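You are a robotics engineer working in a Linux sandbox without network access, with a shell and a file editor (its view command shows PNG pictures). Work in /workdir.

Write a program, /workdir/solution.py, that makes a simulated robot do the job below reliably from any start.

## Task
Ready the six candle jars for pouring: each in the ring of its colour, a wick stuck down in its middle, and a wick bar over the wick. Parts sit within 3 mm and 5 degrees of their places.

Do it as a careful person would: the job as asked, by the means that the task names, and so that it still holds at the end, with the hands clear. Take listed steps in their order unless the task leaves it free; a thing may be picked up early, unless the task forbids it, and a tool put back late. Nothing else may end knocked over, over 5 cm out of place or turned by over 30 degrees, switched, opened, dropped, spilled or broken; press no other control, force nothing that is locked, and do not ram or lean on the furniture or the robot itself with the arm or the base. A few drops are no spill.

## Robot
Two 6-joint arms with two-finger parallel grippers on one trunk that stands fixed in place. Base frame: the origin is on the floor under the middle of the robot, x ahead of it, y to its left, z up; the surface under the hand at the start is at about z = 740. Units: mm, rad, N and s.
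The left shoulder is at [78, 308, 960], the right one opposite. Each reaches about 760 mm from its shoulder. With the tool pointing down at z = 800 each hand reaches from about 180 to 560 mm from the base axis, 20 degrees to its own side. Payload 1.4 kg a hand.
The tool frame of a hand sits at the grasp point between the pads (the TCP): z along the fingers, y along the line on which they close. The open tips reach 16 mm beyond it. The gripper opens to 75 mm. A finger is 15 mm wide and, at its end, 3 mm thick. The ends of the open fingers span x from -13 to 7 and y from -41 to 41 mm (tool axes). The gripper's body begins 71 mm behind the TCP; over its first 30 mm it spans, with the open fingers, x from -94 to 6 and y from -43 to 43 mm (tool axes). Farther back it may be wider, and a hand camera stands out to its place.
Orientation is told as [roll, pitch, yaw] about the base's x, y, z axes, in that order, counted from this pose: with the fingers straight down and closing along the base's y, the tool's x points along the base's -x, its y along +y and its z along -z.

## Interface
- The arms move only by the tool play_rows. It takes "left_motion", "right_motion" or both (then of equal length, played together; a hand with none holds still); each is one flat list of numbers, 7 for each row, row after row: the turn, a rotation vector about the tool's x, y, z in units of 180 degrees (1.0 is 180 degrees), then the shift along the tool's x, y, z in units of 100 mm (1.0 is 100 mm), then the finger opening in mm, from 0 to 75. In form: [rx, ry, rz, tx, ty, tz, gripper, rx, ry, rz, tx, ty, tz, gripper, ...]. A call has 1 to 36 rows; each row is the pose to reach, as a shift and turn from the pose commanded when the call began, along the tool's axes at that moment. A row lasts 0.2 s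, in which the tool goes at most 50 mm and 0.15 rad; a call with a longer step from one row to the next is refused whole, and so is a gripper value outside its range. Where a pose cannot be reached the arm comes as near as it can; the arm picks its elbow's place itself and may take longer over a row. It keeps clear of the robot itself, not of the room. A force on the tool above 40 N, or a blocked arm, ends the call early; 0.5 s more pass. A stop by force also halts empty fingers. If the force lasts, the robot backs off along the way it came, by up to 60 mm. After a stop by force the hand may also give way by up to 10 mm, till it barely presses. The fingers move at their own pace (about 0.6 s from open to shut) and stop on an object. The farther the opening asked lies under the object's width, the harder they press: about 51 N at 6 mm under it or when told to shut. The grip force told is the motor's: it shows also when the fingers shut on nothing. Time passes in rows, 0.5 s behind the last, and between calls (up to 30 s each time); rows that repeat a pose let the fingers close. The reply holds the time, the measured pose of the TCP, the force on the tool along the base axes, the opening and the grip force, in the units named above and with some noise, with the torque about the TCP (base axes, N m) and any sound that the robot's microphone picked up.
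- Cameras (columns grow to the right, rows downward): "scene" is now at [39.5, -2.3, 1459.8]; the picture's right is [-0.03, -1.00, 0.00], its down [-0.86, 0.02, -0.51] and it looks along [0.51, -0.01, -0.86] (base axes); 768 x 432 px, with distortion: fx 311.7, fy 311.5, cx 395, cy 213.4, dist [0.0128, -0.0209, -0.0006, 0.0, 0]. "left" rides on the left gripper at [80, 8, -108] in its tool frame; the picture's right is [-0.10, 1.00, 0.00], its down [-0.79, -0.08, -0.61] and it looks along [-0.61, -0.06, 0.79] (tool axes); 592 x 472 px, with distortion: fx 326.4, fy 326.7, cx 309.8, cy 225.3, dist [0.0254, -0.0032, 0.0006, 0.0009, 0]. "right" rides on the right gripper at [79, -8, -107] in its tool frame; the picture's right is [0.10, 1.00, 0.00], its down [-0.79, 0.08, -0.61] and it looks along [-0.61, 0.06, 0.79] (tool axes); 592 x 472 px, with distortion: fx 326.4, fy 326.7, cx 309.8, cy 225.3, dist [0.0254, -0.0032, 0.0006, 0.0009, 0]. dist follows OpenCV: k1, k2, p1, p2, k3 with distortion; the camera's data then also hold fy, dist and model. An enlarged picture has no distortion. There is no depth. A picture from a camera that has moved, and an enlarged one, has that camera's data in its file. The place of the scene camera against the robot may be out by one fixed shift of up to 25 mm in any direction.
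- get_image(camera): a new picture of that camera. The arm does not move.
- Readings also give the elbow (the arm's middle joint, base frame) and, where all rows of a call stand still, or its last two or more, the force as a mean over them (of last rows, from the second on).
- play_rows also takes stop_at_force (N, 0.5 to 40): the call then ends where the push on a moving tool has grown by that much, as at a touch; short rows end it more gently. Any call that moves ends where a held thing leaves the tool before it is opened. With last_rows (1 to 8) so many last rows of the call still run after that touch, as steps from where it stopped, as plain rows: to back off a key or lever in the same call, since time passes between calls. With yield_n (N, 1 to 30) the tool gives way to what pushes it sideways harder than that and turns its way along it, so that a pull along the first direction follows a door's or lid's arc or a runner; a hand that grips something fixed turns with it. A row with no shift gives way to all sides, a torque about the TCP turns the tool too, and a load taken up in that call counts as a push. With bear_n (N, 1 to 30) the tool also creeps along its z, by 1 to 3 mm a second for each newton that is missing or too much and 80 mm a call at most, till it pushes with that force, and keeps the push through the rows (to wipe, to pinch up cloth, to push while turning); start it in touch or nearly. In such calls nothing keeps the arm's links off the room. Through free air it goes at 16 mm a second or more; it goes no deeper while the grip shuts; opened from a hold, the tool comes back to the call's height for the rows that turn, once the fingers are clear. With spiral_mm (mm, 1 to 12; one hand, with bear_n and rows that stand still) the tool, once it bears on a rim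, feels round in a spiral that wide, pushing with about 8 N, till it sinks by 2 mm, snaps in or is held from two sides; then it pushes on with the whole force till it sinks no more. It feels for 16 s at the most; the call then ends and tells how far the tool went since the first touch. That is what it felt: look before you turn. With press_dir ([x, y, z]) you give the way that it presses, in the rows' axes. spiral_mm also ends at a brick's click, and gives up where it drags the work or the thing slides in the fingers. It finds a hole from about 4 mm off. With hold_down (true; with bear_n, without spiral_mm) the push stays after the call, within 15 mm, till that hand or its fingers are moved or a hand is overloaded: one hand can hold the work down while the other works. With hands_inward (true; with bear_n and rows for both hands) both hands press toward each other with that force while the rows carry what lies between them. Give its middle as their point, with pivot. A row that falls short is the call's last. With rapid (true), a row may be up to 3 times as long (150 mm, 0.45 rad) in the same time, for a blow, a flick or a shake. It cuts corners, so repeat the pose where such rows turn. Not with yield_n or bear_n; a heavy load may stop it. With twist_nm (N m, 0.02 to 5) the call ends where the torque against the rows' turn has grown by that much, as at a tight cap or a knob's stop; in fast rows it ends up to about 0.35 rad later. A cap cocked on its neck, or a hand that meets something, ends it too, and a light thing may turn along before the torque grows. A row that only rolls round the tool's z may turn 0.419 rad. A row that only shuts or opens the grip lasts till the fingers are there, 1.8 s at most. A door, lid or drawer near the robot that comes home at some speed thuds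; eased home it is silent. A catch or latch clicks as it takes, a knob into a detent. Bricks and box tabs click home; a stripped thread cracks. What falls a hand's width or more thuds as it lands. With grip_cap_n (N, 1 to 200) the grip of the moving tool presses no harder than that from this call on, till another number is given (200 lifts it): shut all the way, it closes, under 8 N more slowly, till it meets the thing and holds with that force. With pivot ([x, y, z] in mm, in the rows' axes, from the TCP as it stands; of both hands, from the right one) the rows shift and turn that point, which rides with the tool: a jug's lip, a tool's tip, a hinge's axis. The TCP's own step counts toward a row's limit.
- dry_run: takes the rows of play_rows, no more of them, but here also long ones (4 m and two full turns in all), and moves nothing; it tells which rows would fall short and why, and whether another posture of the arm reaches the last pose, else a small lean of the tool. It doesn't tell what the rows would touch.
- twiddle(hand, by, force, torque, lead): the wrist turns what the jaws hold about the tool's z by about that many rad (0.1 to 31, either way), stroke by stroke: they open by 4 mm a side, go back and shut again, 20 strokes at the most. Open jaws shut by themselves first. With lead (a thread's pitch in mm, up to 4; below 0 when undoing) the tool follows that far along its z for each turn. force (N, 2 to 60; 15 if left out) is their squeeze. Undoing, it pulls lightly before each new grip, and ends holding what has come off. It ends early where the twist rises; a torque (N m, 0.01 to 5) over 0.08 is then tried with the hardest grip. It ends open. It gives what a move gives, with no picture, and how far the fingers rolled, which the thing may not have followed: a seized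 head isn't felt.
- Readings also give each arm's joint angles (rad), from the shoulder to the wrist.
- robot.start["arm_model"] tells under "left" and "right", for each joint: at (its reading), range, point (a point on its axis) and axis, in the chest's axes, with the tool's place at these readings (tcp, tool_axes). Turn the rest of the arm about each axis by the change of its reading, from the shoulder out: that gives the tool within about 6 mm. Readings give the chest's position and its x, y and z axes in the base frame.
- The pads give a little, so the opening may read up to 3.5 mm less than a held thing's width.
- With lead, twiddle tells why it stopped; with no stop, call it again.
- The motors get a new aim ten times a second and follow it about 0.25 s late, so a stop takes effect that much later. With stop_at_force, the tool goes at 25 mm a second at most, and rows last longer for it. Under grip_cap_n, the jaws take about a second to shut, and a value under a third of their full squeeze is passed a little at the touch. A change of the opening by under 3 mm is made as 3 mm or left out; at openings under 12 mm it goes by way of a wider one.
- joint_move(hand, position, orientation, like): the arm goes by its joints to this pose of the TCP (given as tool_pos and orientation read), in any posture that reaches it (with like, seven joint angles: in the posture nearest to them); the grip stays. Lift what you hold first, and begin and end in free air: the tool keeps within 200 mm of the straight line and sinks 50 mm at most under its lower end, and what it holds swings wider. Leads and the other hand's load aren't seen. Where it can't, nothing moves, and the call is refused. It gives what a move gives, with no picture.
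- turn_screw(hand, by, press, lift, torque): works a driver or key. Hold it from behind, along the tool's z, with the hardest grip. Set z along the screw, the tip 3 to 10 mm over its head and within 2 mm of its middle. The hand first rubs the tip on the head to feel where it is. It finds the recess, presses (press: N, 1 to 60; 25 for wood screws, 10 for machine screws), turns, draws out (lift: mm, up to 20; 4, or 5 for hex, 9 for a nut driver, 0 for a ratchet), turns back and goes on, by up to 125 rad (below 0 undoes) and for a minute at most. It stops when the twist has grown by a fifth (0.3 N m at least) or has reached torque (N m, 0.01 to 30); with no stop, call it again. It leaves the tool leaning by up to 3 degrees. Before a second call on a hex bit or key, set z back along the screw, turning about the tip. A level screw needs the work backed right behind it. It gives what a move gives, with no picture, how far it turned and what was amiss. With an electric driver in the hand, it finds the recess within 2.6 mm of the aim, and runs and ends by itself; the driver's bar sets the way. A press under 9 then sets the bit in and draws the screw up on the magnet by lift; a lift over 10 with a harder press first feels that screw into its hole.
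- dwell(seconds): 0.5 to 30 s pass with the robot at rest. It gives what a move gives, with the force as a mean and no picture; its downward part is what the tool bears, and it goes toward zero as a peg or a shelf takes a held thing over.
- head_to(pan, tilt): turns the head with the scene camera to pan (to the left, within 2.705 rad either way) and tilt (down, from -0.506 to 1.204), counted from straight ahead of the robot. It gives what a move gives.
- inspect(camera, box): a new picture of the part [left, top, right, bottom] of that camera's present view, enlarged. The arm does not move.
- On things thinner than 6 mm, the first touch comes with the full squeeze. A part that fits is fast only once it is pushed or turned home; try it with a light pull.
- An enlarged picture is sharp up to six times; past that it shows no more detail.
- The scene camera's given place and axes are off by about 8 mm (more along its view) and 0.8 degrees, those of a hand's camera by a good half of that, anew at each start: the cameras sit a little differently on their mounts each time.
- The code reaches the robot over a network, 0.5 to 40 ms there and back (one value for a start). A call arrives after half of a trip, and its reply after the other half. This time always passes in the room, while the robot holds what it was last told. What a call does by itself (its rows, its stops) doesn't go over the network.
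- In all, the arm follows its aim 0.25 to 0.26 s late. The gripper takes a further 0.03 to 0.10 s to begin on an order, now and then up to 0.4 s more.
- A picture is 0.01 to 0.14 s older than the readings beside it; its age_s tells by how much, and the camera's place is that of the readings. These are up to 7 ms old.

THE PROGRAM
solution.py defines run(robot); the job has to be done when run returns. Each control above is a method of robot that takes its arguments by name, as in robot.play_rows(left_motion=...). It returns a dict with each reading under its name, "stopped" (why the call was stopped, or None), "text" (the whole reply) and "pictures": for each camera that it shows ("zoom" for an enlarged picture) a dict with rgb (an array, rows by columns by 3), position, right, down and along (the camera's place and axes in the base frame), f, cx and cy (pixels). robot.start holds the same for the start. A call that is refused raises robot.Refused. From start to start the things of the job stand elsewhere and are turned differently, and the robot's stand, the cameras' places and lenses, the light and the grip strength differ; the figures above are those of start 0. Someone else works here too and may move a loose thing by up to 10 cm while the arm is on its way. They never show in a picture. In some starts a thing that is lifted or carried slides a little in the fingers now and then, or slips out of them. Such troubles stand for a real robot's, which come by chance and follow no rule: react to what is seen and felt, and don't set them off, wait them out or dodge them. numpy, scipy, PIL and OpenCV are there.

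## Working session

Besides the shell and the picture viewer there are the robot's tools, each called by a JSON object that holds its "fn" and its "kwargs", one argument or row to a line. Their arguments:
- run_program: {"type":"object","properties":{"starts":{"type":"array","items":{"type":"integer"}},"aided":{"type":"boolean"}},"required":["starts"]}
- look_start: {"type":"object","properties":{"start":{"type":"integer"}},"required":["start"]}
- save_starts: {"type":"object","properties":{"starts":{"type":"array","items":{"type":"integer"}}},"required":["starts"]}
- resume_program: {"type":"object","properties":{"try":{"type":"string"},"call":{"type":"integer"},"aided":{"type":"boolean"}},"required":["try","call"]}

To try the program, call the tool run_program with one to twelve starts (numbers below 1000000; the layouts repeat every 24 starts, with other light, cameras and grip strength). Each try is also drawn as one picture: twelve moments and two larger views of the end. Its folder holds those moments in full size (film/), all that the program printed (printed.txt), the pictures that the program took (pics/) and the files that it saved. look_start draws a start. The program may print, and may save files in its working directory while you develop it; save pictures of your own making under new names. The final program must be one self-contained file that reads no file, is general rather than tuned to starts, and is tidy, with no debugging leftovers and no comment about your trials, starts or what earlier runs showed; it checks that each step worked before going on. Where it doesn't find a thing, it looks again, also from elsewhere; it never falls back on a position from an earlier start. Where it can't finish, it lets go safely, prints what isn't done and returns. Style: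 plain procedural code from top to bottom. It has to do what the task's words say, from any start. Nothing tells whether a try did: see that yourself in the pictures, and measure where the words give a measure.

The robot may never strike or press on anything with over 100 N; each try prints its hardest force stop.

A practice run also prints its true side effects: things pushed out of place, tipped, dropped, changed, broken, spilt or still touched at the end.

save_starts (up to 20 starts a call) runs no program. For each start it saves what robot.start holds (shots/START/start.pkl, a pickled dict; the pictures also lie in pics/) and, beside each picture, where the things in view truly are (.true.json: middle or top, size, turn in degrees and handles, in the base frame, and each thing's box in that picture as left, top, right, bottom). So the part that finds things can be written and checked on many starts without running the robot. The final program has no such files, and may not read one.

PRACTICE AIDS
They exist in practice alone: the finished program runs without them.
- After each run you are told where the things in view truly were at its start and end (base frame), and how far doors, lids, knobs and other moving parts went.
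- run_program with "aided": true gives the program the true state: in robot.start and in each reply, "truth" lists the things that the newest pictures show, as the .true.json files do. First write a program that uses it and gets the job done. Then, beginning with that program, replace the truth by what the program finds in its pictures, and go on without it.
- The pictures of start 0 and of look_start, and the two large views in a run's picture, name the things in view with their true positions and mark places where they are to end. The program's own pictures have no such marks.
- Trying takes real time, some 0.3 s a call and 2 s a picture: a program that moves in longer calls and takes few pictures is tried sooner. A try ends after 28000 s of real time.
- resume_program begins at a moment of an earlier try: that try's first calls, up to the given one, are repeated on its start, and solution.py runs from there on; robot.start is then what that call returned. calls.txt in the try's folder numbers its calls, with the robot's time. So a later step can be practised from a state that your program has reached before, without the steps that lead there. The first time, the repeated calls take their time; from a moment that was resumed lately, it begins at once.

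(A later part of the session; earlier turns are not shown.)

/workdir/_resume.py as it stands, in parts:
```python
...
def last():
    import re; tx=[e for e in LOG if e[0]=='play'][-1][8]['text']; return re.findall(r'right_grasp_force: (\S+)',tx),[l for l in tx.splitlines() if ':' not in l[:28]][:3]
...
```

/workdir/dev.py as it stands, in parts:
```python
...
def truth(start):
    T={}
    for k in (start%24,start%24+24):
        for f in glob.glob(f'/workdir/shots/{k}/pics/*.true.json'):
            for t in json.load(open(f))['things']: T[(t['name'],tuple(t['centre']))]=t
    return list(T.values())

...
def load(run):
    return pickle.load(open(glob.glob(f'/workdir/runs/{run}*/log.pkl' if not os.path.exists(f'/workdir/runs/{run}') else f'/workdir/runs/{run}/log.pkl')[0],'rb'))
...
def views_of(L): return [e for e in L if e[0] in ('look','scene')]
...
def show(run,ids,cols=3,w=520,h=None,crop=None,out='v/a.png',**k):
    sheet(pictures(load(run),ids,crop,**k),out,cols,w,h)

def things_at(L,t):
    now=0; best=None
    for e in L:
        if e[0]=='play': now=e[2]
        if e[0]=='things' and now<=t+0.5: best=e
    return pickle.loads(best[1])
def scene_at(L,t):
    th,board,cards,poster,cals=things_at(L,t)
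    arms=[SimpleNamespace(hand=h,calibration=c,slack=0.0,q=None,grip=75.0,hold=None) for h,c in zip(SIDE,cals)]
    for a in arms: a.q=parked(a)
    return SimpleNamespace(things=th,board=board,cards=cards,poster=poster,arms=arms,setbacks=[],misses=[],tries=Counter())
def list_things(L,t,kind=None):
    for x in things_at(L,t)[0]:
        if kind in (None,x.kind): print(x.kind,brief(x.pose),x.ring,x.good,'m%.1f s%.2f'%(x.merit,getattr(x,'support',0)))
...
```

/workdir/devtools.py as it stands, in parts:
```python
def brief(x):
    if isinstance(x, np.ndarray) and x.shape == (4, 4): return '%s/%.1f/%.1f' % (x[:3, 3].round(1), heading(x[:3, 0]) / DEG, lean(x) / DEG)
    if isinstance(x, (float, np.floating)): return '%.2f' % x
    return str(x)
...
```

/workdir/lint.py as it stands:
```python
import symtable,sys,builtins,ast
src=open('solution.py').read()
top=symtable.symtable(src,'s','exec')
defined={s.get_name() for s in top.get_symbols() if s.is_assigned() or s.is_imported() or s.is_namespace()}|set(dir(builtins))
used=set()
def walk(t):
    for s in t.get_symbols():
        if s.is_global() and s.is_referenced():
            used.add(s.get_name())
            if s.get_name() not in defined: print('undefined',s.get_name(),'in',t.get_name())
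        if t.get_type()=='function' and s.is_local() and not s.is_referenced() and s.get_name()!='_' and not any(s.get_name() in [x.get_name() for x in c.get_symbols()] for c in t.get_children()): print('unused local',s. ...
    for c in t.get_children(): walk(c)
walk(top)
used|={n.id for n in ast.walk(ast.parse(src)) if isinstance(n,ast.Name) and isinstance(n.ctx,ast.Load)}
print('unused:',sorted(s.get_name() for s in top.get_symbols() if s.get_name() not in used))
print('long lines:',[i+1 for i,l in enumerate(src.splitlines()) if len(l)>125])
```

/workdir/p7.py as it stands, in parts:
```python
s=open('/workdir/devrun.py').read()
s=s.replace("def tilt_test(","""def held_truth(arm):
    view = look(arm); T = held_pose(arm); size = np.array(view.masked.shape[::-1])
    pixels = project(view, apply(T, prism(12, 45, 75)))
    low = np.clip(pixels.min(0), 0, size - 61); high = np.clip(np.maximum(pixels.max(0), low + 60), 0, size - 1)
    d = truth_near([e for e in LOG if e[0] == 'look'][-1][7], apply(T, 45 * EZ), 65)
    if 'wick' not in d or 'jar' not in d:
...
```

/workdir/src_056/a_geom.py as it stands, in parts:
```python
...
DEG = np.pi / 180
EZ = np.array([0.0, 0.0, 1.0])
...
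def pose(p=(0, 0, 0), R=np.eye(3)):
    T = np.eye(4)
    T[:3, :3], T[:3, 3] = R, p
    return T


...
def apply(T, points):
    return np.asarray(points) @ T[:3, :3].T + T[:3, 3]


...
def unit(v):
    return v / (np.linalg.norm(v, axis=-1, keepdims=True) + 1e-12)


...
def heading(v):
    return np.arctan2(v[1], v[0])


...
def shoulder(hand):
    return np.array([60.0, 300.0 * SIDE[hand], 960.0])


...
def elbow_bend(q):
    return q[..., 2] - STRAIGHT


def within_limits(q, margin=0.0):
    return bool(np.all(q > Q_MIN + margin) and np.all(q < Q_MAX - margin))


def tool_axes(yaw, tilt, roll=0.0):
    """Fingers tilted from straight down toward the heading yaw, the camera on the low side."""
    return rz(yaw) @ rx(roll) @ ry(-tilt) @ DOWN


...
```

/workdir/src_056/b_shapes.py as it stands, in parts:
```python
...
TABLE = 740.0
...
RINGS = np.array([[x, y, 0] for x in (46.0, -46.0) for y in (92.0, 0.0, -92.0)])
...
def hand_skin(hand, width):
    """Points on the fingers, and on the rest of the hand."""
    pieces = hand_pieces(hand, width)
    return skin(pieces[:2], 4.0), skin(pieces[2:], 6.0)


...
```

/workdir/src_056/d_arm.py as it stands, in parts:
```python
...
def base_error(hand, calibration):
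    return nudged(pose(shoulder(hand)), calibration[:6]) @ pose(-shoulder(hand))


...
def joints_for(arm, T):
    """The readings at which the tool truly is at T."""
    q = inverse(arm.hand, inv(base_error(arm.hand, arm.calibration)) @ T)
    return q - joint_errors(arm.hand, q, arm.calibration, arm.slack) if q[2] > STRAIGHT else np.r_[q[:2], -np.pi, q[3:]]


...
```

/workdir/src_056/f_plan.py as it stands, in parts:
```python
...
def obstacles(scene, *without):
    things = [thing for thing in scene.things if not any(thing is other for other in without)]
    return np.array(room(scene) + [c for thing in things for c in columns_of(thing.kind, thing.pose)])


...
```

```bash
cd /workdir && cat > t114.py <<'E'
from dev import *
np.set_printoptions(precision=1,suppress=True,linewidth=220,sign=' ',floatmode='fixed')
rows=[]
for run in sorted(glob.glob('runs/056_*')):
    L=load(run[5:]); last={}; t=0
    for e in L:
        if e[0]=='play': t=e[2]
        if e[0]=='note' and e[1]=='PRESSED': last[e[3][0]]=(t,e[3][1])
        if e[0]=='note' and e[1]=='RESULT' and e[3][1] is not None:
            r=e[3][0]; tt,d=last[r]
            rows.append((d['rel'][2],'%s ring %d %s t%d F%.0f/%.0f drift %s h %.1f rel %s tilt %d bend %d %s before %s'%(run[-2:],r,'ok  ' if e[3][1] else 'FAIL',tt,d['force'],d['felt'],d['drift'][:2],d['h'],d['rel'],d['tilt']+.5,d['bend'],d['hand'][0],e[3][2])+('' if e[3][1] else ' %s %s %s'%tuple(e[3][3:6]))))
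for r in sorted(rows): print(r[1])
E
python3 t114.py
```

```text
92 ring 5 ok   t910 F15/17 drift [ 1.1 -0.1] h -1.1 rel [ -3.9   0.3 -11.5] tilt 5 bend 47 r before [ 0.0  2.0  0.0]
85 ring 1 ok   t1166 F15/18 drift [-0.5 -0.3] h 1.3 rel [-1.5 -2.0 -7.8] tilt 33 bend 56 l before [ 0.0 -1.0  0.0]
84 ring 4 ok   t1480 F15/18 drift [ 0.3 -0.1] h 0.7 rel [-2.4  0.1 -7.2] tilt 25 bend 74 l before [-1.0  1.0  0.0]
84 ring 5 ok   t1627 F15/16 drift [ 0.2 -0.4] h 1.6 rel [-0.1  0.3 -6.6] tilt 25 bend 57 l before [-1.0  1.0  0.0]
89 ring 5 ok   t1450 F15/17 drift [ 0.1  0.1] h -1.1 rel [-6.3 -3.0 -6.5] tilt 5 bend 41 r before [ 1.0  1.0  0.0]
91 ring 5 ok   t1319 F15/15 drift [ 0.2 -0.2] h 2.0 rel [-3.3  0.2 -6.5] tilt 5 bend 46 r before [ 0.0  0.0  0.0]
87 ring 5 ok   t1435 F15/16 drift [ 0.5  0.5] h 0.5 rel [-4.5 -1.4 -6.3] tilt 5 bend 57 r before [ 0.0  0.0  0.0]
89 ring 4 ok   t1330 F15/16 drift [ 0.2 -0.3] h -0.5 rel [-2.0  0.0 -6.2] tilt 25 bend 55 l before [ 0.0  0.0  0.0]
92 ring 1 ok   t1299 F15/15 drift [ 0.6  0.7] h 2.7 rel [-0.3  0.4 -6.2] tilt 33 bend 54 r before [ 0.0 -1.0  0.0]
87 ring 0 ok   t873 F14/17 drift [-1.6  0.4] h 2.2 rel [-1.8 -1.0 -6.1] tilt 33 bend 46 l before [-1.0 -1.0  0.0]
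92 ring 4 ok   t1601 F15/17 drift [ 0.3 -0.4] h 2.0 rel [-1.9 -1.2 -6.0] tilt 25 bend 74 r before [ 1.0 -1.0  0.0]
94 ring 5 ok   t1445 F15/16 drift [-0.4  0.3] h 1.5 rel [-4.9 -0.2 -6.0] tilt 25 bend 72 r before [ 0.0  1.0  0.0]
86 ring 5 ok   t1700 F15/16 drift [ 0.4  0.5] h -0.2 rel [-3.8 -0.4 -5.8] tilt 5 bend 41 r before [ 1.0  1.0  0.0]
89 ring 3 ok   t1255 F15/16 drift [ 0.1 -0.3] h 2.1 rel [-2.8 -0.4 -5.8] tilt 25 bend 75 l before [ 0.0  0.0  0.0]
84 ring 0 ok   t1049 F15/14 drift [ 0.8 -0.3] h 1.5 rel [-2.3 -0.6 -5.6] tilt 25 bend 51 l before [ 1.0  0.0  0.0]
93 ring 5 ok   t1315 F15/16 drift [ 0.4  0.4] h 1.0 rel [-6.0 -1.0 -5.4] tilt 5 bend 49 r before [ 0.0 -1.0  0.0]
87 ring 3 ok   t1164 F15/16 drift [ 1.4  0.1] h 2.1 rel [-3.8 -0.7 -5.4] tilt 25 bend 55 r before [ 1.0 -2.0  0.0]
95 ring 0 ok   t1322 F12/12 drift [ 0.8  0.8] h 3.1 rel [-4.2  0.3 -5.2] tilt 40 bend 74 l before [ 0.0 -2.0  0.0]
89 ring 0 ok   t981 F14/16 drift [ 1.4 -0.1] h 0.8 rel [-3.3 -0.1 -5.1] tilt 33 bend 56 l before [ 0.0 -1.0  0.0]
92 ring 2 ok   t1375 F15/18 drift [ 0.6 -0.2] h 0.4 rel [-0.4 -0.2 -5.1] tilt 25 bend 50 r before [ 0.0  0.0  0.0]
89 ring 1 ok   t1065 F12/14 drift [ 0.3 -0.3] h 0.7 rel [-1.5 -0.0 -5.0] tilt 40 bend 51 l before [-1.0 -1.0  0.0]
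95 ring 1 ok   t1399 F14/15 drift [-0.3 -0.0] h 1.9 rel [-2.2  0.2 -4.9] tilt 33 bend 41 r before [-1.0  0.0  0.0]
95 ring 4 ok   t1630 F15/18 drift [ 0.3  0.3] h 2.2 rel [-3.1 -0.2 -4.7] tilt 25 bend 61 r before [-2.0  0.0  0.0]
94 ring 1 ok   t1103 F14/15 drift [-1.0  0.4] h 2.2 rel [-1.9 -0.5 -4.6] tilt 33 bend 49 l before [ 0.0  0.0  0.0]
95 ring 2 ok   t1484 F15/16 drift [ 0.5  0.1] h -0.8 rel [-3.7  0.2 -4.4] tilt 25 bend 42 r before [ 0.0  0.0  0.0]
91 ring 3 ok   t1112 F15/16 drift [ 0.5 -0.1] h 1.7 rel [-2.9 -1.1 -4.4] tilt 5 bend 38 l before [ 1.0 -1.0  0.0]
92 ring 3 ok   t1515 F15/17 drift [ 0.5  0.2] h 1.7 rel [-7.4 -0.3 -4.3] tilt 25 bend 51 l before [ 2.0 -1.0  0.0]
86 ring 3 ok   t1429 F15/16 drift [ 0.4  0.1] h -0.1 rel [-3.7 -0.5 -4.2] tilt 25 bend 73 l before [-1.0 -1.0  0.0]
90 ring 4 ok   t1359 F15/16 drift [ 0.5 -0.3] h 0.2 rel [-4.1 -0.8 -4.0] tilt 25 bend 50 r before [-1.0 -1.0  0.0]
88 ring 0 ok   t952 F14/15 drift [ 1.1 -0.7] h 2.7 rel [-5.7 -0.1 -3.8] tilt 25 bend 52 l before [-1.0 -1.0  0.0]
94 ring 0 ok   t1022 F15/18 drift [ 0.8 -0.2] h 2.5 rel [-2.5 -1.4 -3.5] tilt 25 bend 45 l before [ 0.0  0.0  0.0]
85 ring 2 ok   t1244 F14/14 drift [-1.0 -0.1] h 0.6 rel [-0.9  0.5 -3.5] tilt 33 bend 41 r before [ 0.0 -1.0  0.0]
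86 ring 4 ok   t1583 F15/16 drift [-0.0 -0.3] h -3.4 rel [ 0.2 -1.5 -3.4] tilt 25 bend 55 l before [ 0.0 -1.0  0.0]
93 ring 4 ok   t1247 F15/15 drift [ 0.6  0.8] h 0.5 rel [-2.9  1.3 -3.4] tilt 25 bend 63 l before [ 0.0  0.0  0.0]
93 ring 2 FAIL t1095 F15/16 drift [ 0.5  0.6] h 1.4 rel [-4.2  0.4 -3.0] tilt 25 bend 50 r before [-2.0 -1.0  0.0] [-2.0 -1.0 20.0  1.0  1.0] [-2.0 19.0  9.0 45.0 45.0] [-2.0  7.0 20.0  1.0  1.0]
95 ring 5 ok   t1711 F15/16 drift [ 1.1  0.8] h 2.1 rel [-1.4 -0.2 -3.0] tilt 5 bend 39 r before [ 1.0  0.0  0.0]
94 ring 2 ok   t1184 F13/15 drift [ 0.7  0.4] h 0.3 rel [-3.6 -0.2 -2.7] tilt 33 bend 55 r before [-2.0  0.0  0.0]
90 ring 2 ok   t1148 F13/14 drift [ 1.2 -0.4] h 2.2 rel [-0.3 -1.3 -2.0] tilt 33 bend 54 r before [ 0.0  1.0  0.0]
93 ring 0 FAIL t907 F14/14 drift [ 1.4  0.1] h -0.1 rel [-1.7  0.9 -1.9] tilt 25 bend 49 l before [ 0.0 -1.0  0.0] [ 1.0 -1.0 20.0  1.0  1.0] [  1.0 -20.0   8.0  45.0  46.0] [ 1.0 -8.0 20.0  1.0  1.0]
88 ring 5 ok   t1473 F15/15 drift [ 0.7 -0.3] h 4.3 rel [-2.1 -0.5 -1.7] tilt 5 bend 42 r before [-1.0  0.0  0.0]
91 ring 2 ok   t1029 F15/16 drift [ 0.5 -0.1] h -0.5 rel [ 1.7  0.4 -1.6] tilt 25 bend 49 r before [-1.0 -1.0  0.0]
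85 ring 3 ok   t1327 F15/17 drift [ 0.9 -0.5] h 1.4 rel [-3.0 -0.5 -1.5] tilt 5 bend 51 l before [ 2.0  0.0  0.0]
85 ring 0 ok   t957 F15/16 drift [ 1.2 -0.5] h 3.6 rel [-0.6 -0.7 -1.3] tilt 25 bend 50 l before [ 0.0  0.0  0.0]
90 ring 5 ok   t1446 F15/16 drift [ 0.8 -0.1] h -3.7 rel [-3.3 -1.0 -1.0] tilt 25 bend 72 r before [ 1.0  0.0  0.0]
90 ring 0 ok   t946 F15/15 drift [ 0.9 -0.1] h 0.4 rel [-0.7 -0.4 -0.8] tilt 25 bend 55 l before [-1.0  0.0  0.0]
86 ring 2 ok   t1508 F15/16 drift [ 0.2  0.3] h 0.9 rel [ 0.9  0.9 -0.6] tilt 25 bend 43 r before [ 0.0  1.0  0.0]
84 ring 1 ok   t1138 F15/17 drift [ 0.7 -0.1] h 1.0 rel [ 1.4 -0.7 -0.6] tilt 33 bend 57 l before [ 0.0 -1.0  0.0]
85 ring 5 ok   t1516 F15/17 drift [ 0.2 -0.8] h 0.2 rel [-0.3 -1.4 -0.0] tilt 25 bend 57 l before [-1.0  1.0  0.0]
88 ring 1 ok   t1038 F11/12 drift [ 0.4 -0.3] h -1.9 rel [-1.1  0.2  0.4] tilt 33 bend 49 l before [-1.0  0.0  0.0]
93 ring 1 ok   t1015 F12/12 drift [-0.2 -0.2] h -2.8 rel [-1.6 -0.8  1.4] tilt 33 bend 46 l before [-1.0  0.0  0.0]
87 ring 2 ok   t1093 F15/16 drift [ 0.4  0.3] h -0.0 rel [ 1.5  0.1  1.4] tilt 25 bend 58 r before [-1.0 -1.0  0.0]
90 ring 1 ok   t1073 F13/15 drift [ 0.6  0.7] h -1.1 rel [-0.1 -0.4  1.5] tilt 33 bend 53 l before [ 1.0 -1.0  0.0]
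94 ring 4 ok   t1341 F15/16 drift [ 0.0 -0.5] h -1.5 rel [-0.1  0.4  2.2] tilt 25 bend 51 r before [ 0.0  0.0  0.0]
91 ring 0 ok   t869 F15/15 drift [ 1.0  0.3] h 2.4 rel [ 5.1  0.4  3.1] tilt 25 bend 44 l before [-1.0 -1.0  0.0]
91 ring 1 ok   t952 F13/14 drift [ 1.1 -0.1] h 2.2 rel [ 0.3  0.1  4.3] tilt 33 bend 47 r before [ 0.0  1.0  0.0]
88 ring 3 FAIL t1214 F15/14 drift [ 0.5  0.0] h 1.4 rel [ 1.1 -0.1  5.0] tilt 5 bend 49 l before [ 1.0 -2.0  0.0] [ 1.0 -2.0 20.0  1.0  1.0] [  0.0 -20.0   8.0  45.0  46.0] [ 0.0 -8.0 20.0  1.0  1.0]
84 ring 2 ok   t1246 F13/13 drift [ 0.4  0.2] h 1.5 rel [ 5.3 -0.0  5.6] tilt 33 bend 42 r before [-2.0 -1.0  0.0]
87 ring 1 ok   t959 F15/14 drift [ 1.1  0.3] h 2.1 rel [ 3.0  0.1  7.3] tilt 25 bend 37 r before [ 0.0 -2.0  0.0]
```

```bash
cd /workdir && python3 - <<'E'
from dev import *
L=load('056_start92')
print([(t['name'],t['centre'],t['yaw']) for e in L if e[0]=='start truth' for t in e[1] if 'bar' in t['name']])
print([(t['name'],t['centre'],t.get('yaw')) for t in truth(20) if 'bar' in t['name']])
list_things(L,100,'bar'); print(); list_things(L,1000,'bar'); print(); list_things(L,1230,'bar'); print(); list_things(L,1620,'bar')
V=views_of(L); print([ (i,V[i][0]) for i in range(272,284)])
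show('056_start92',[22,23,275,276],cols=2,w=780,h=440,marks=False)
E
```

```text
[('wick bar', [663.0, -265.0, 747.0], -83.0), ('wick bar', [563.0, -340.0, 747.0], -15.0), ('wick bar', [461.0, -434.0, 747.0], -2.0), ('wick bar', [637.0, -446.0, 747.0], -5.0), ('wick bar', [482.0, -509.0, 747.0], 13.0)]
[('wick bar', [663.0, -265.0, 747.0], -83.0), ('wick bar', [563.0, -340.0, 747.0], -15.0), ('wick bar', [461.0, -434.0, 747.0], -2.0), ('wick bar', [482.0, -509.0, 747.0], 13.0)]
bar [ 588.3 -344.1  740. ]/164.3/0.0 None None m9.9 s0.96
bar [ 777.8 -568.1  740. ]/126.9/0.0 None None m7.7 s0.85
bar [ 689.7 -270.6  740. ]/96.6/0.0 None None m10.1 s0.97
bar [ 506.4 -512.4  740. ]/12.8/0.0 None None m9.9 s0.96
bar [ 661.6 -450.7  740. ]/174.3/0.0 None None m10.1 s0.97
bar [ 485.7 -437.1  740. ]/-2.4/0.0 None None m9.9 s0.96

bar [ 588.8 -343.8  740. ]/164.3/0.0 None None m8.2 s0.87
bar [351.6 -89.7 740. ]/39.6/0.0 None None m7.9 s0.85
bar [ 778.3 -568.1  740. ]/127.0/0.0 None None m7.9 s0.85
bar [ 506.8 -512.4  740. ]/12.8/0.0 None None m6.4 s0.77
bar [ 486.1 -436.8  740. ]/-2.2/0.0 None None m6.1 s0.75
bar [ 661.8 -450.3  740. ]/174.4/0.0 None None m6.1 s0.75

bar [596.5 -22.2 807.2]/89.9/0.6 0 True m7.9 s0.85
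bar [ 778.3 -568.1  740. ]/127.1/0.0 None None m8.2 s0.87
bar [ 588.8 -343.8  740. ]/164.4/0.0 None None m8.2 s0.87
bar [ 506.8 -512.4  740. ]/12.9/0.0 None None m6.5 s0.78
bar [ 486.1 -436.8  740. ]/-2.3/0.0 None None m6.1 s0.75
bar [ 661.9 -450.4  740. ]/174.4/0.0 None None m6.1 s0.75

bar [596.5 -22.2 807.2]/89.9/0.6 0 True m7.9 s0.85
bar [ 595.5 -115.5  807.8]/90.6/0.4 1 True m6.1 s0.75
bar [ 593.2 -206.4  807.4]/89.3/0.3 2 True m6.1 s0.75
bar [503.2 -21.6 807.8]/91.8/0.3 3 True m7.9 s0.85
bar [ 503.5 -113.7  808.1]/91.6/0.8 4 True m6.4 s0.77
bar [ 778.3 -568.1  740. ]/127.0/0.0 None None m7.9 s0.85
[(272, 'look'), (273, 'look'), (274, 'scene'), (275, 'scene'), (276, 'scene'), (277, 'scene'), (278, 'scene'), (279, 'scene'), (280, 'scene'), (281, 'scene'), (282, 'scene'), (283, 'scene')]
```

View /workdir/v/a.png

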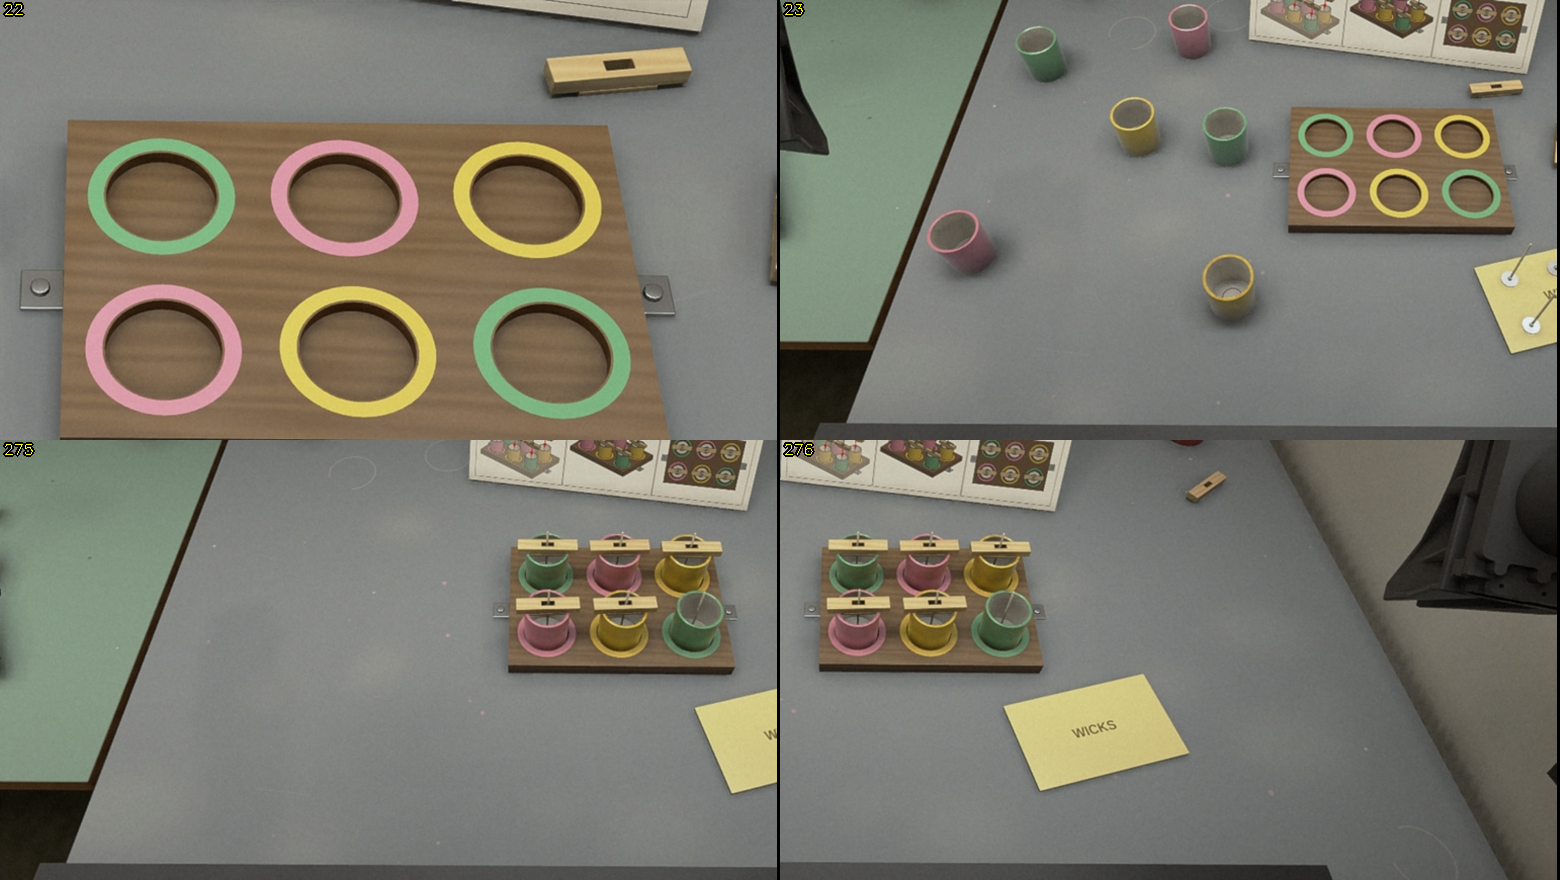

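```bash
cd /workdir && sed -n 95,168p src/a_geom.py && python3 - <<'E'
from dev import *
L=load('056_start92'); s=scene_at(L,1620); arm=s.arms[1]; print(arm.hand,arm.calibration[:3],arm.calibration[3:11]/DEG)
bar=[t for t in s.things if t.kind=='bar' and t.ring is None][0]
sh=apply(base_error('right',arm.calibration),shoulder('right')); d=bar.pose[:3,3]-sh; print(sh,np.linalg.norm(d[:2]),heading(d)/DEG)
cols=obstacles(s,bar)
for tilt in (56,62,65,68,71,74):
  for z in (759.5,765,770):
    best=None
    for r in range(600,760):
        tool=pose(np.r_[sh[:2]+r*unit(d[:2]),z],tool_axes(heading(d),tilt*DEG)); q=joints_for(arm,tool)
        if within_limits(q,0.1): best=r,elbow_bend(q)/DEG,q/DEG
    f,b=[apply(tool,x)[:,2].min()-TABLE for x in hand_skin('right',38.0)]
    print(tilt,z,best,'finger %.1f body %.1f'%(f,b))
E
```

```text
# ---------------------------------------------------------------- the arm's kinematics
# Joints: yaw, shoulder, elbow, wrist pitch, wrist swing, roll. With all at 0 the tool points down.

SIDE = {"left": 1, "right": -1}
DOWN = np.diag([-1.0, 1.0, -1.0])
UPPER_ARM, FOREARM, WRIST = 264.0, np.array([245.0, 0, 60]), 74.0
TO_TCP = np.array([-44, 0, -166.3])
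STRAIGHT = -np.arctan2(FOREARM[0], FOREARM[2])
Q_MIN = np.array([-2.5, -1.5, STRAIGHT + 0.12, -3.05, -1.48, -2.01])
Q_MAX = np.array([2.5, 2.0, 1.42, -0.07, 1.48, 2.01])


def shoulder(hand):
    return np.array([60.0, 300.0 * SIDE[hand], 960.0])


def chain(hand, q):
    """The tool's pose, and a point on and the direction of each joint's axis."""
    R0 = rz(q[0])
    R1 = R0 @ ry(q[1])
    R2 = R1 @ ry(q[2])
    R3 = R2 @ ry(q[3])
    R4 = R3 @ rx(q[4])
    R5 = R4 @ rz(q[5])
    points = np.cumsum([shoulder(hand), 20 * R0[:, 0], UPPER_ARM * R1[:, 2], R2 @ FOREARM,
                        -WRIST * R3[:, 2], np.zeros(3)], axis=0)
    axes = np.array([EZ, R0[:, 1], R0[:, 1], R0[:, 1], R3[:, 0], R4[:, 2]])
    return pose(points[5] + R5 @ TO_TCP, R5 @ DOWN), points, axes


def forward(hand, q):
    return chain(hand, q)[0]


def inverse(hand, T):
    """Joint angles for a tool pose; out of reach, the elbow comes out straight."""
    R = T[:3, :3] @ DOWN
    w = T[:3, 3] - R @ TO_TCP - shoulder(hand)
    yaw = heading(w)
    M = rz(-yaw) @ R
    pitch = np.arctan2(M[0, 2], M[2, 2])
    r = np.hypot(w[0], w[1]) - 20 + WRIST * np.sin(pitch)
    z = w[2] + WRIST * np.cos(pitch)
    fore = np.linalg.norm(FOREARM)
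    bend = np.arccos(np.clip((r * r + z * z - UPPER_ARM ** 2 - fore ** 2) / (2 * UPPER_ARM * fore), -1, 1))
    lift = np.arctan2(r, z) - np.arctan2(fore * np.sin(bend), UPPER_ARM + fore * np.cos(bend))
    elbow = bend + STRAIGHT
    return np.array([yaw, lift, elbow, pitch - lift - elbow, -np.arcsin(np.clip(M[1, 2], -1, 1)),
                     np.arctan2(M[1, 0], M[1, 1])])


def elbow_bend(q):
    return q[..., 2] - STRAIGHT


def within_limits(q, margin=0.0):
    return bool(np.all(q > Q_MIN + margin) and np.all(q < Q_MAX - margin))


def tool_axes(yaw, tilt, roll=0.0):
    """Fingers tilted from straight down toward the heading yaw, the camera on the low side."""
    return rz(yaw) @ rx(roll) @ ry(-tilt) @ DOWN


def gravity_torque(hand, q):
    """What the arm's own weight loads each joint with, in N m."""
    T, points, axes = chain(hand, q)
    centres = np.vstack([(points[1:4] + points[2:5]) / 2, points[4], apply(T, [-40, 0, -100])])
    mass = np.array([1.47, 0.98, 0.47, 0.4, 0.6])
    carried = np.arange(1, 6) >= np.arange(6)[:, None]
    lever = ((centres - points[:, None]) * (mass * carried)[..., None]).sum(1)
    return -9.81e-3 * (axes[:, 0] * lever[:, 1] - axes[:, 1] * lever[:, 0])


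right [ 5.35 -4.02  3.39] [-0.15 -0.3  -0.91 -0.13 -0.44 -4.56  1.99  0.23]
[  65.35 -304.02  963.39] 760.2643718853643 -20.32549354333723
56 759.5 (706, np.float64(14.06029992101803), array([-19.42,  87.11, -62.18, -76.26,  -1.97,  -0.27])) finger 5.6 body 5.9
56 765 (707, np.float64(12.76361249179481), array([-19.42,  87.12, -63.48, -74.97,  -1.97,  -0.27])) finger 11.1 body 11.4
56 770 (707, np.float64(13.250867090905006), array([-19.42,  86.33, -62.99, -74.66,  -1.97,  -0.27])) finger 16.1 body 16.4
62 759.5 (722, np.float64(12.704883107366678), array([-19.41,  89.91, -63.53, -83.73,  -1.98,  -0.27])) finger 6.7 body -10.6
62 765 (722, np.float64(13.744559712669327), array([-19.41,  88.8 , -62.49, -83.65,  -1.98,  -0.27])) finger 12.2 body -5.1
62 770 (723, np.float64(12.638186968531524), array([-19.42,  88.77, -63.6 , -82.51,  -1.98,  -0.27])) finger 17.2 body -0.1
65 759.5 (728, np.float64(13.719247289003949), array([-19.41,  90.58, -62.52, -88.41,  -1.98,  -0.27])) finger 7.3 body -18.7
65 765 (729, np.float64(13.039028775084638), array([-19.41,  90.28, -63.2 , -87.44,  -1.98,  -0.27])) finger 12.8 body -13.2
65 770 (729, np.float64(14.054477587535123), array([-19.41,  89.23, -62.18, -87.4 ,  -1.98,  -0.27])) finger 17.8 body -8.2
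68 759.5 (734, np.float64(13.167638110918453), array([-19.41,  92.04, -63.07, -92.33,  -1.98,  -0.27])) finger 7.9 body -26.8
68 765 (735, np.float64(12.696117893717927), array([-19.41,  91.64, -63.54, -91.46,  -1.98,  -0.27])) finger 13.4 body -21.3
68 770 (735, np.float64(13.930418942015564), array([-19.41,  90.49, -62.31, -91.54,  -1.98,  -0.27])) finger 18.4 body -16.3
71 759.5 (739, np.float64(12.892464142162446), array([-19.41,  93.41, -63.35, -96.43,  -1.99,  -0.27])) finger 8.6 body -34.7
71 765 (740, np.float64(12.659642127241701), array([-19.41,  92.9 , -63.58, -95.69,  -1.99,  -0.27])) finger 14.1 body -29.2
71 770 (740, np.float64(14.095028323707451), array([-19.41,  91.65, -62.14, -95.87,  -1.99,  -0.27])) finger 19.1 body -24.2
74 759.5 (743, np.float64(12.832832971871197), array([ -19.41,   94.72,  -63.41, -100.69,   -1.99,   -0.27])) finger 9.3 body -42.4
74 765 (744, np.float64(12.853118216392653), array([ -19.41,   94.09,  -63.39, -100.07,   -1.99,   -0.27])) finger 14.8 body -36.9
74 770 (744, np.float64(14.467736979587364), array([ -19.41,   92.75,  -61.77, -100.35,   -1.99,   -0.27])) finger 19.8 body -31.9
```

```bash
cd /workdir && cat > t115.py <<'E'
from dev import *
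import collections
for group in ('053','054','055','056'):
    T=collections.defaultdict(lambda:[0,0]); fails=[]
    for run in sorted(glob.glob('runs/%s_*'%group)):
        L=load(run[5:]); last={}; side={}
        for e in L:
            if e[0]!='note': continue
            if e[1]=='PRESSED': last[e[3][0]]=e[3][1]
            if e[1]=='SIDE': side[e[3][0]]=e[3][2]
            if e[1]=='RESULT' and e[3][1] is not None and e[3][0] in last:
                r=e[3][0]; d=last[r]
                if group in('053','056'):
                    if np.isnan(e[3][3]).any() or e[3][2] is None: continue
                    off=e[3][2][:2]
                else:
                    if 'wick' not in e[3][2]: continue
                    off=e[3][2]['wick'][:2]
                k=(d.get('var',''),round(float(np.linalg.norm(off)),1)); T[k][0]+=1; T[k][1]+=not e[3][1]
                if not e[3][1] and r in side: fails.append((run[-2:],r,off.tolist(),side[r].round(1).tolist()))
                elif group=='056' and np.linalg.norm(side[r])>1.7: print('   ok',run[-2:],r,off,side[r],np.linalg.norm(side[r]).round(1))
    print(group,' '.join('%s%s:%d/%d'%(k[0],k[1],v[1],v[0]) for k,v in sorted(T.items()))); print(fails)
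E
python3 t115.py
```

```text
053 0.0:1/7 1.0:4/25 1.4:0/16 2.0:2/6 2.2:1/4 6.1:0/1
[('51', 1, [-1.0, 0.0], [0.8, -2.2]), ('52', 1, [0.0, 2.0], [-0.3, 1.1]), ('55', 2, [0.0, 1.0], [-3.1, -0.9]), ('56', 5, [-2.0, 1.0], [-1.4, 0.8]), ('56', 0, [0.0, 0.0], [0.3, -1.6]), ('56', 2, [0.0, -1.0], [-0.4, -1.3]), ('56', 1, [0.0, 1.0], [0.3, 1.4]), ('58', 1, [-2.0, 0.0], [-1.6, -0.2])]
054 A0.0:1/1 A1.0:4/5 A1.4:3/3 A2.0:2/2 A2.2:2/2 A3.0:0/1 A3.2:2/2 B0.0:0/1 B1.0:1/7 B2.0:0/3 B2.2:2/3 B3.6:1/1 B4.2:1/1 C0.0:1/3 C1.0:2/3 C1.4:0/4 C2.0:0/3 C2.8:1/1 C4.1:0/1 D0.0:0/1 D1.0:2/6 D1.4:2/2 D2.0:1/3 D2.2:0/1 D3.2:1/1 D5.8:1/1 D7.2:1/1
[]
055 E0.0:0/2 E1.0:0/6 E1.4:0/8 E2.0:0/3 E2.2:0/5 E2.8:0/1 E3.0:1/1 E3.6:0/1 E4.1:0/2 E4.2:1/1 H0.0:0/2 H1.0:0/14 H1.4:1/5 H2.0:0/2 H2.2:1/2 H3.6:1/2 H4.0:0/1 H4.1:0/1 H5.4:1/1
[]
   ok 84 2 [-2. -1.] [-1.68 -0.29] 1.7
   ok 87 3 [ 1. -2.] [ 0.73 -1.58] 1.7
   ok 87 1 [ 0. -2.] [-0.41 -1.91] 2.0
   ok 90 4 [-1. -1.] [-1.29 -1.22] 1.8
   ok 92 3 [ 2. -1.] [ 1.82 -0.96] 2.1
   ok 92 5 [0. 2.] [0.1 2.2] 2.2
   ok 95 0 [ 0. -2.] [ 0.   -1.86] 1.9
056 0.0:0/11 1.0:1/20 1.4:0/16 2.0:0/6 2.2:2/5
[('88', 3, [1.0, -2.0], [0.8, -1.6]), ('93', 0, [0.0, -1.0], [0.7, -0.4]), ('93', 2, [-2.0, -1.0], [-1.9, -0.2])]
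```

```bash
cd /workdir && cat > t116.py <<'E'
from dev import *
def track(run,ring,t0):
    L=load(run); board=things_at(L,1e9)[1]; at=apply(board,RINGS[ring])+22*EZ; t=0; last=None; n=-1; J=None
    for e in L:
        if e[0]=='play': t=e[2]
        if e[0] in('look','scene'): n+=1
        if t<t0: continue
        if e[0]=='note' and e[1] in('PRESSED','RESULT','MOVE','CENTRED'): print('      %.0f'%t,e[1],*[brief(x) for x in e[3][:4] if not isinstance(x,dict)])
        if e[0]=='note' and e[1]=='RESULT' and e[3][0]==ring: break
        if e[0]=='look' and e[7]:
            js=[x for x in e[7] if x['name'].endswith('jar') and np.linalg.norm(x['centre']-at)<45]
            if js: J=js[0]['centre']
            if J is None: continue
            d={x['name'][-4:].strip():(tuple(x['centre']),x['yaw'],x['tilt']) for x in e[7] if np.linalg.norm(np.subtract(x['centre'],J)[:2])<20}
            if d and (last is None or any(last.get(k)!=v for k,v in d.items())): print('%.0f #%d'%(t,n),d); last={**(last or {}),**d}
track(sys.argv[1],int(sys.argv[2]),float(sys.argv[3]))
E
python3 t116.py 056_start93 0 880; echo; python3 t116.py 056_start93 2 1070; echo; python3 t116.py 056_start88 3 1190
```

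```text
896 #178 {'wick': ((567.0, 81.0, 802.0), -34.0, 0), 'jar': ((566.0, 82.0, 782.0), 156.0, 0), 'bar': ((565.0, 81.0, 815.0), -90.0, 0)}
906 #180 {'wick': ((566.0, 81.0, 802.0), -34.0, 0), 'jar': ((566.0, 82.0, 782.0), 156.0, 0), 'bar': ((565.0, 81.0, 815.0), -90.0, 0)}
      908 PRESSED 0
      921 MOVE bar [ 583.6 -389.8  740. ]/156.4/0.0 1 right
      964 MOVE bar [580.9  -5.4 807.9]/94.7/0.1 1 left
      1016 PRESSED 1
      1031 MOVE bar [ 612.6 -253.3  740. ]/15.9/0.0 2 right
      1095 PRESSED 2
      1108 MOVE bar [ 545.3 -202.3  740. ]/172.6/0.0 3 right
      1172 PRESSED 3
      1186 MOVE bar [ 607.9 -480.4  740. ]/13.8/0.0 4 right
      1247 PRESSED 4
      1260 MOVE bar [ 665.2 -201.   740. ]/39.0/0.0 5 right
      1316 PRESSED 5
      1361 RESULT 3 None None [nan nan nan nan nan]
      1403 RESULT 5 True [ 0. -1.  0.] [ 1. -1. 20.  0.  0.]
      1447 RESULT 4 True [0. 0. 0.] [ 1.  0. 20.  0.  0.]
      1491 RESULT 0 False [ 0. -1.  0.] [ 1. -1. 20.  1.  1.]

1071 #207 {'jar': ((566.0, -102.0, 782.0), -127.0, 0), 'bar': ((566.0, -102.0, 815.0), 90.0, 0), 'wick': ((565.0, -103.0, 802.0), -64.0, 0)}
1093 #210 {'jar': ((566.0, -102.0, 782.0), -127.0, 0), 'bar': ((566.0, -102.0, 815.0), 90.0, 0), 'wick': ((564.0, -103.0, 802.0), -64.0, 0)}
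      1095 PRESSED 2
1096 #211 {'jar': ((566.0, -102.0, 782.0), -127.0, 0), 'bar': ((565.0, -102.0, 815.0), 90.0, 0), 'wick': ((564.0, -103.0, 802.0), -64.0, 0)}
      1108 MOVE bar [ 545.3 -202.3  740. ]/172.6/0.0 3 right
      1172 PRESSED 3
      1186 MOVE bar [ 607.9 -480.4  740. ]/13.8/0.0 4 right
      1247 PRESSED 4
      1260 MOVE bar [ 665.2 -201.   740. ]/39.0/0.0 5 right
      1316 PRESSED 5
      1361 RESULT 3 None None [nan nan nan nan nan]
      1403 RESULT 5 True [ 0. -1.  0.] [ 1. -1. 20.  0.  0.]
      1447 RESULT 4 True [0. 0. 0.] [ 1.  0. 20.  0.  0.]
      1491 RESULT 0 False [ 0. -1.  0.] [ 1. -1. 20.  1.  1.]
      1536 RESULT 2 False [-2. -1.  0.] [-2. -1. 20.  1.  1.]

      1200 CENTRED 3 [-1.94  0.21  0.  ] [ 0.39  0.16 -0.92]
1202 #225 {'jar': ((473.0, 82.0, 782.0), -5.0, 0), 'bar': ((474.0, 81.0, 815.0), 90.0, 0), 'wick': ((475.0, 81.0, 802.0), -28.0, 0)}
1212 #227 {'jar': ((473.0, 82.0, 782.0), -5.0, 0), 'bar': ((474.0, 82.0, 815.0), 90.0, 0), 'wick': ((474.0, 80.0, 802.0), -28.0, 0)}
      1214 PRESSED 3
      1228 MOVE bar [ 600.7 -543.   740. ]/112.3/0.0 4 right
      1286 PRESSED 4
      1300 MOVE bar [ 760.7 -332.5  740. ]/33.2/0.0 None right
      1325 MOVE bar [ 765.8 -331.8  740.2]/6.9/0.0 None right
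      1375 MOVE bar [348.6  11.  740. ]/40.2/0.0 5 right
      1459 CENTRED 5 [-0.13  0.6   0.  ] [-0.47 -0.38 -0.29]
      1474 PRESSED 5
      1521 RESULT 3 False [ 1. -2.  0.] [ 1. -2. 20.  1.  1.]
```

```bash
cd /workdir && ls && wc -l src/* && cat build.py && python3 lint.py | grep -v "unused local" | head -40
```

```text
_resume.py
acc.py
an1.py
an2.py
an3.py
base.py
bond.py
build.py
cals.pkl
dev.py
devrun.py
devtools.py
ed.py
exp1.py
exp10.py
exp11.py
exp12.py
exp13.py
exp14.py
exp15.py
exp16.py
exp16h.py
exp17.py
exp17h.py
exp18.py
exp19.py
exp19h.py
exp2.py
exp20.py
exp21.py
exp22.py
exp22a.py
exp23.py
exp24.py
exp25.py
exp26.py
exp27.py
exp27h.py
exp28.py
exp28h.py
exp29.py
exp3.py
exp4.py
exp5.py
exp6.py
exp7.py
exp8.py
exp9.py
firsts.pkl
firsts2.pkl
kin.py
lint.py
mkfirsts.py
mont.py
p1.py
p2.py
p3.py
p4.py
p5.py
p6.py
p7.py
pics
rows048.pkl
rows049.pkl
rows053.pkl
rows054.pkl
rows055.pkl
rows108.pkl
runs
shots
solution.py
src
src_019
src_020
src_022
src_046
src_048
src_049
src_052
src_053
src_056
start0
state.py
summ.py
t0.py
t1.py
t10.py
t100.py
t101.py
t102.py
t103.py
t104.py
t105.py
t106.py
t107.py
t108.py
t109.py
t11.py
t110.py
t111.py
t112.py
t113.py
t114.py
t115.py
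t116.py
t12.py
t13.py
t14.py
t15.py
t16.py
t17.py
t18.py
t19.py
t2.py
t20.py
t21.py
t22.py
t23.py
t24.py
t25.py
t26.py
t27.py
t28.py
t29.py
t3.py
t30.py
t31.py
t32.py
t33.py
t34.py
t35.py
t36.py
t37.py
t38.py
t39.py
t4.py
t40.py
t41.py
t42.py
t43.py
t44.py
t45.py
t46.py
t47.py
t48.py
t49.py
t5.py
t50.py
t51.py
t52.py
t53.py
t54.py
t55.py
t56.py
t57.py
t58.py
t59.py
t6.py
t60.py
t61.py
t62.py
t63.py
t64.py
t65.py
t66.py
t67.py
t68.py
t69.py
t7.py
t70.py
t71.py
t72.py
t73.py
t74.py
t75.py
t76.py
t77.py
t78.py
t79.py
t8.py
t80.py
t81.py
t82.py
t83.py
t84.py
t85.py
t86.py
t87.py
t88.py
t89.py
t9.py
t90.py
t91.py
t92.py
t93.py
t94.py
t95.py
t96.py
t97.py
t98.py
t99.py
tools.py
v
   168 src/a_geom.py
   166 src/b_shapes.py
   172 src/c_vision.py
   307 src/d_arm.py
   437 src/e_scene.py
   368 src/f_plan.py
   438 src/g_hands.py
   161 src/h_job.py
  2217 total
import sys,glob,re
src=''.join(open(f).read() for f in sorted(glob.glob('/workdir/src/[a-z]_*.py')))
extra=sys.argv[1] if len(sys.argv)>1 else None
if extra=='final':
    src=''.join(l for l in src.splitlines(True) if not l.rstrip().endswith('# DEV')).rstrip()+'\n'
else:
    src+='\nLOG=[]\nimport pickle,time\nnp.set_printoptions(precision=2,suppress=True,linewidth=190)\n'+open('/workdir/devtools.py').read()+open('/workdir/'+(extra or 'devrun.py')).read()
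open('/workdir/solution.py','w').write(src); compile(src,'solution.py','exec'); print(len(src.splitlines()),'lines')
unused: []
long lines: [614, 747, 1218, 2003, 2021, 2090, 2180, 2181, 2223, 2228, 2243, 2288, 2289, 2297, 2300, 2307, 2313, 2320, 2324, 2325, 2330]
```

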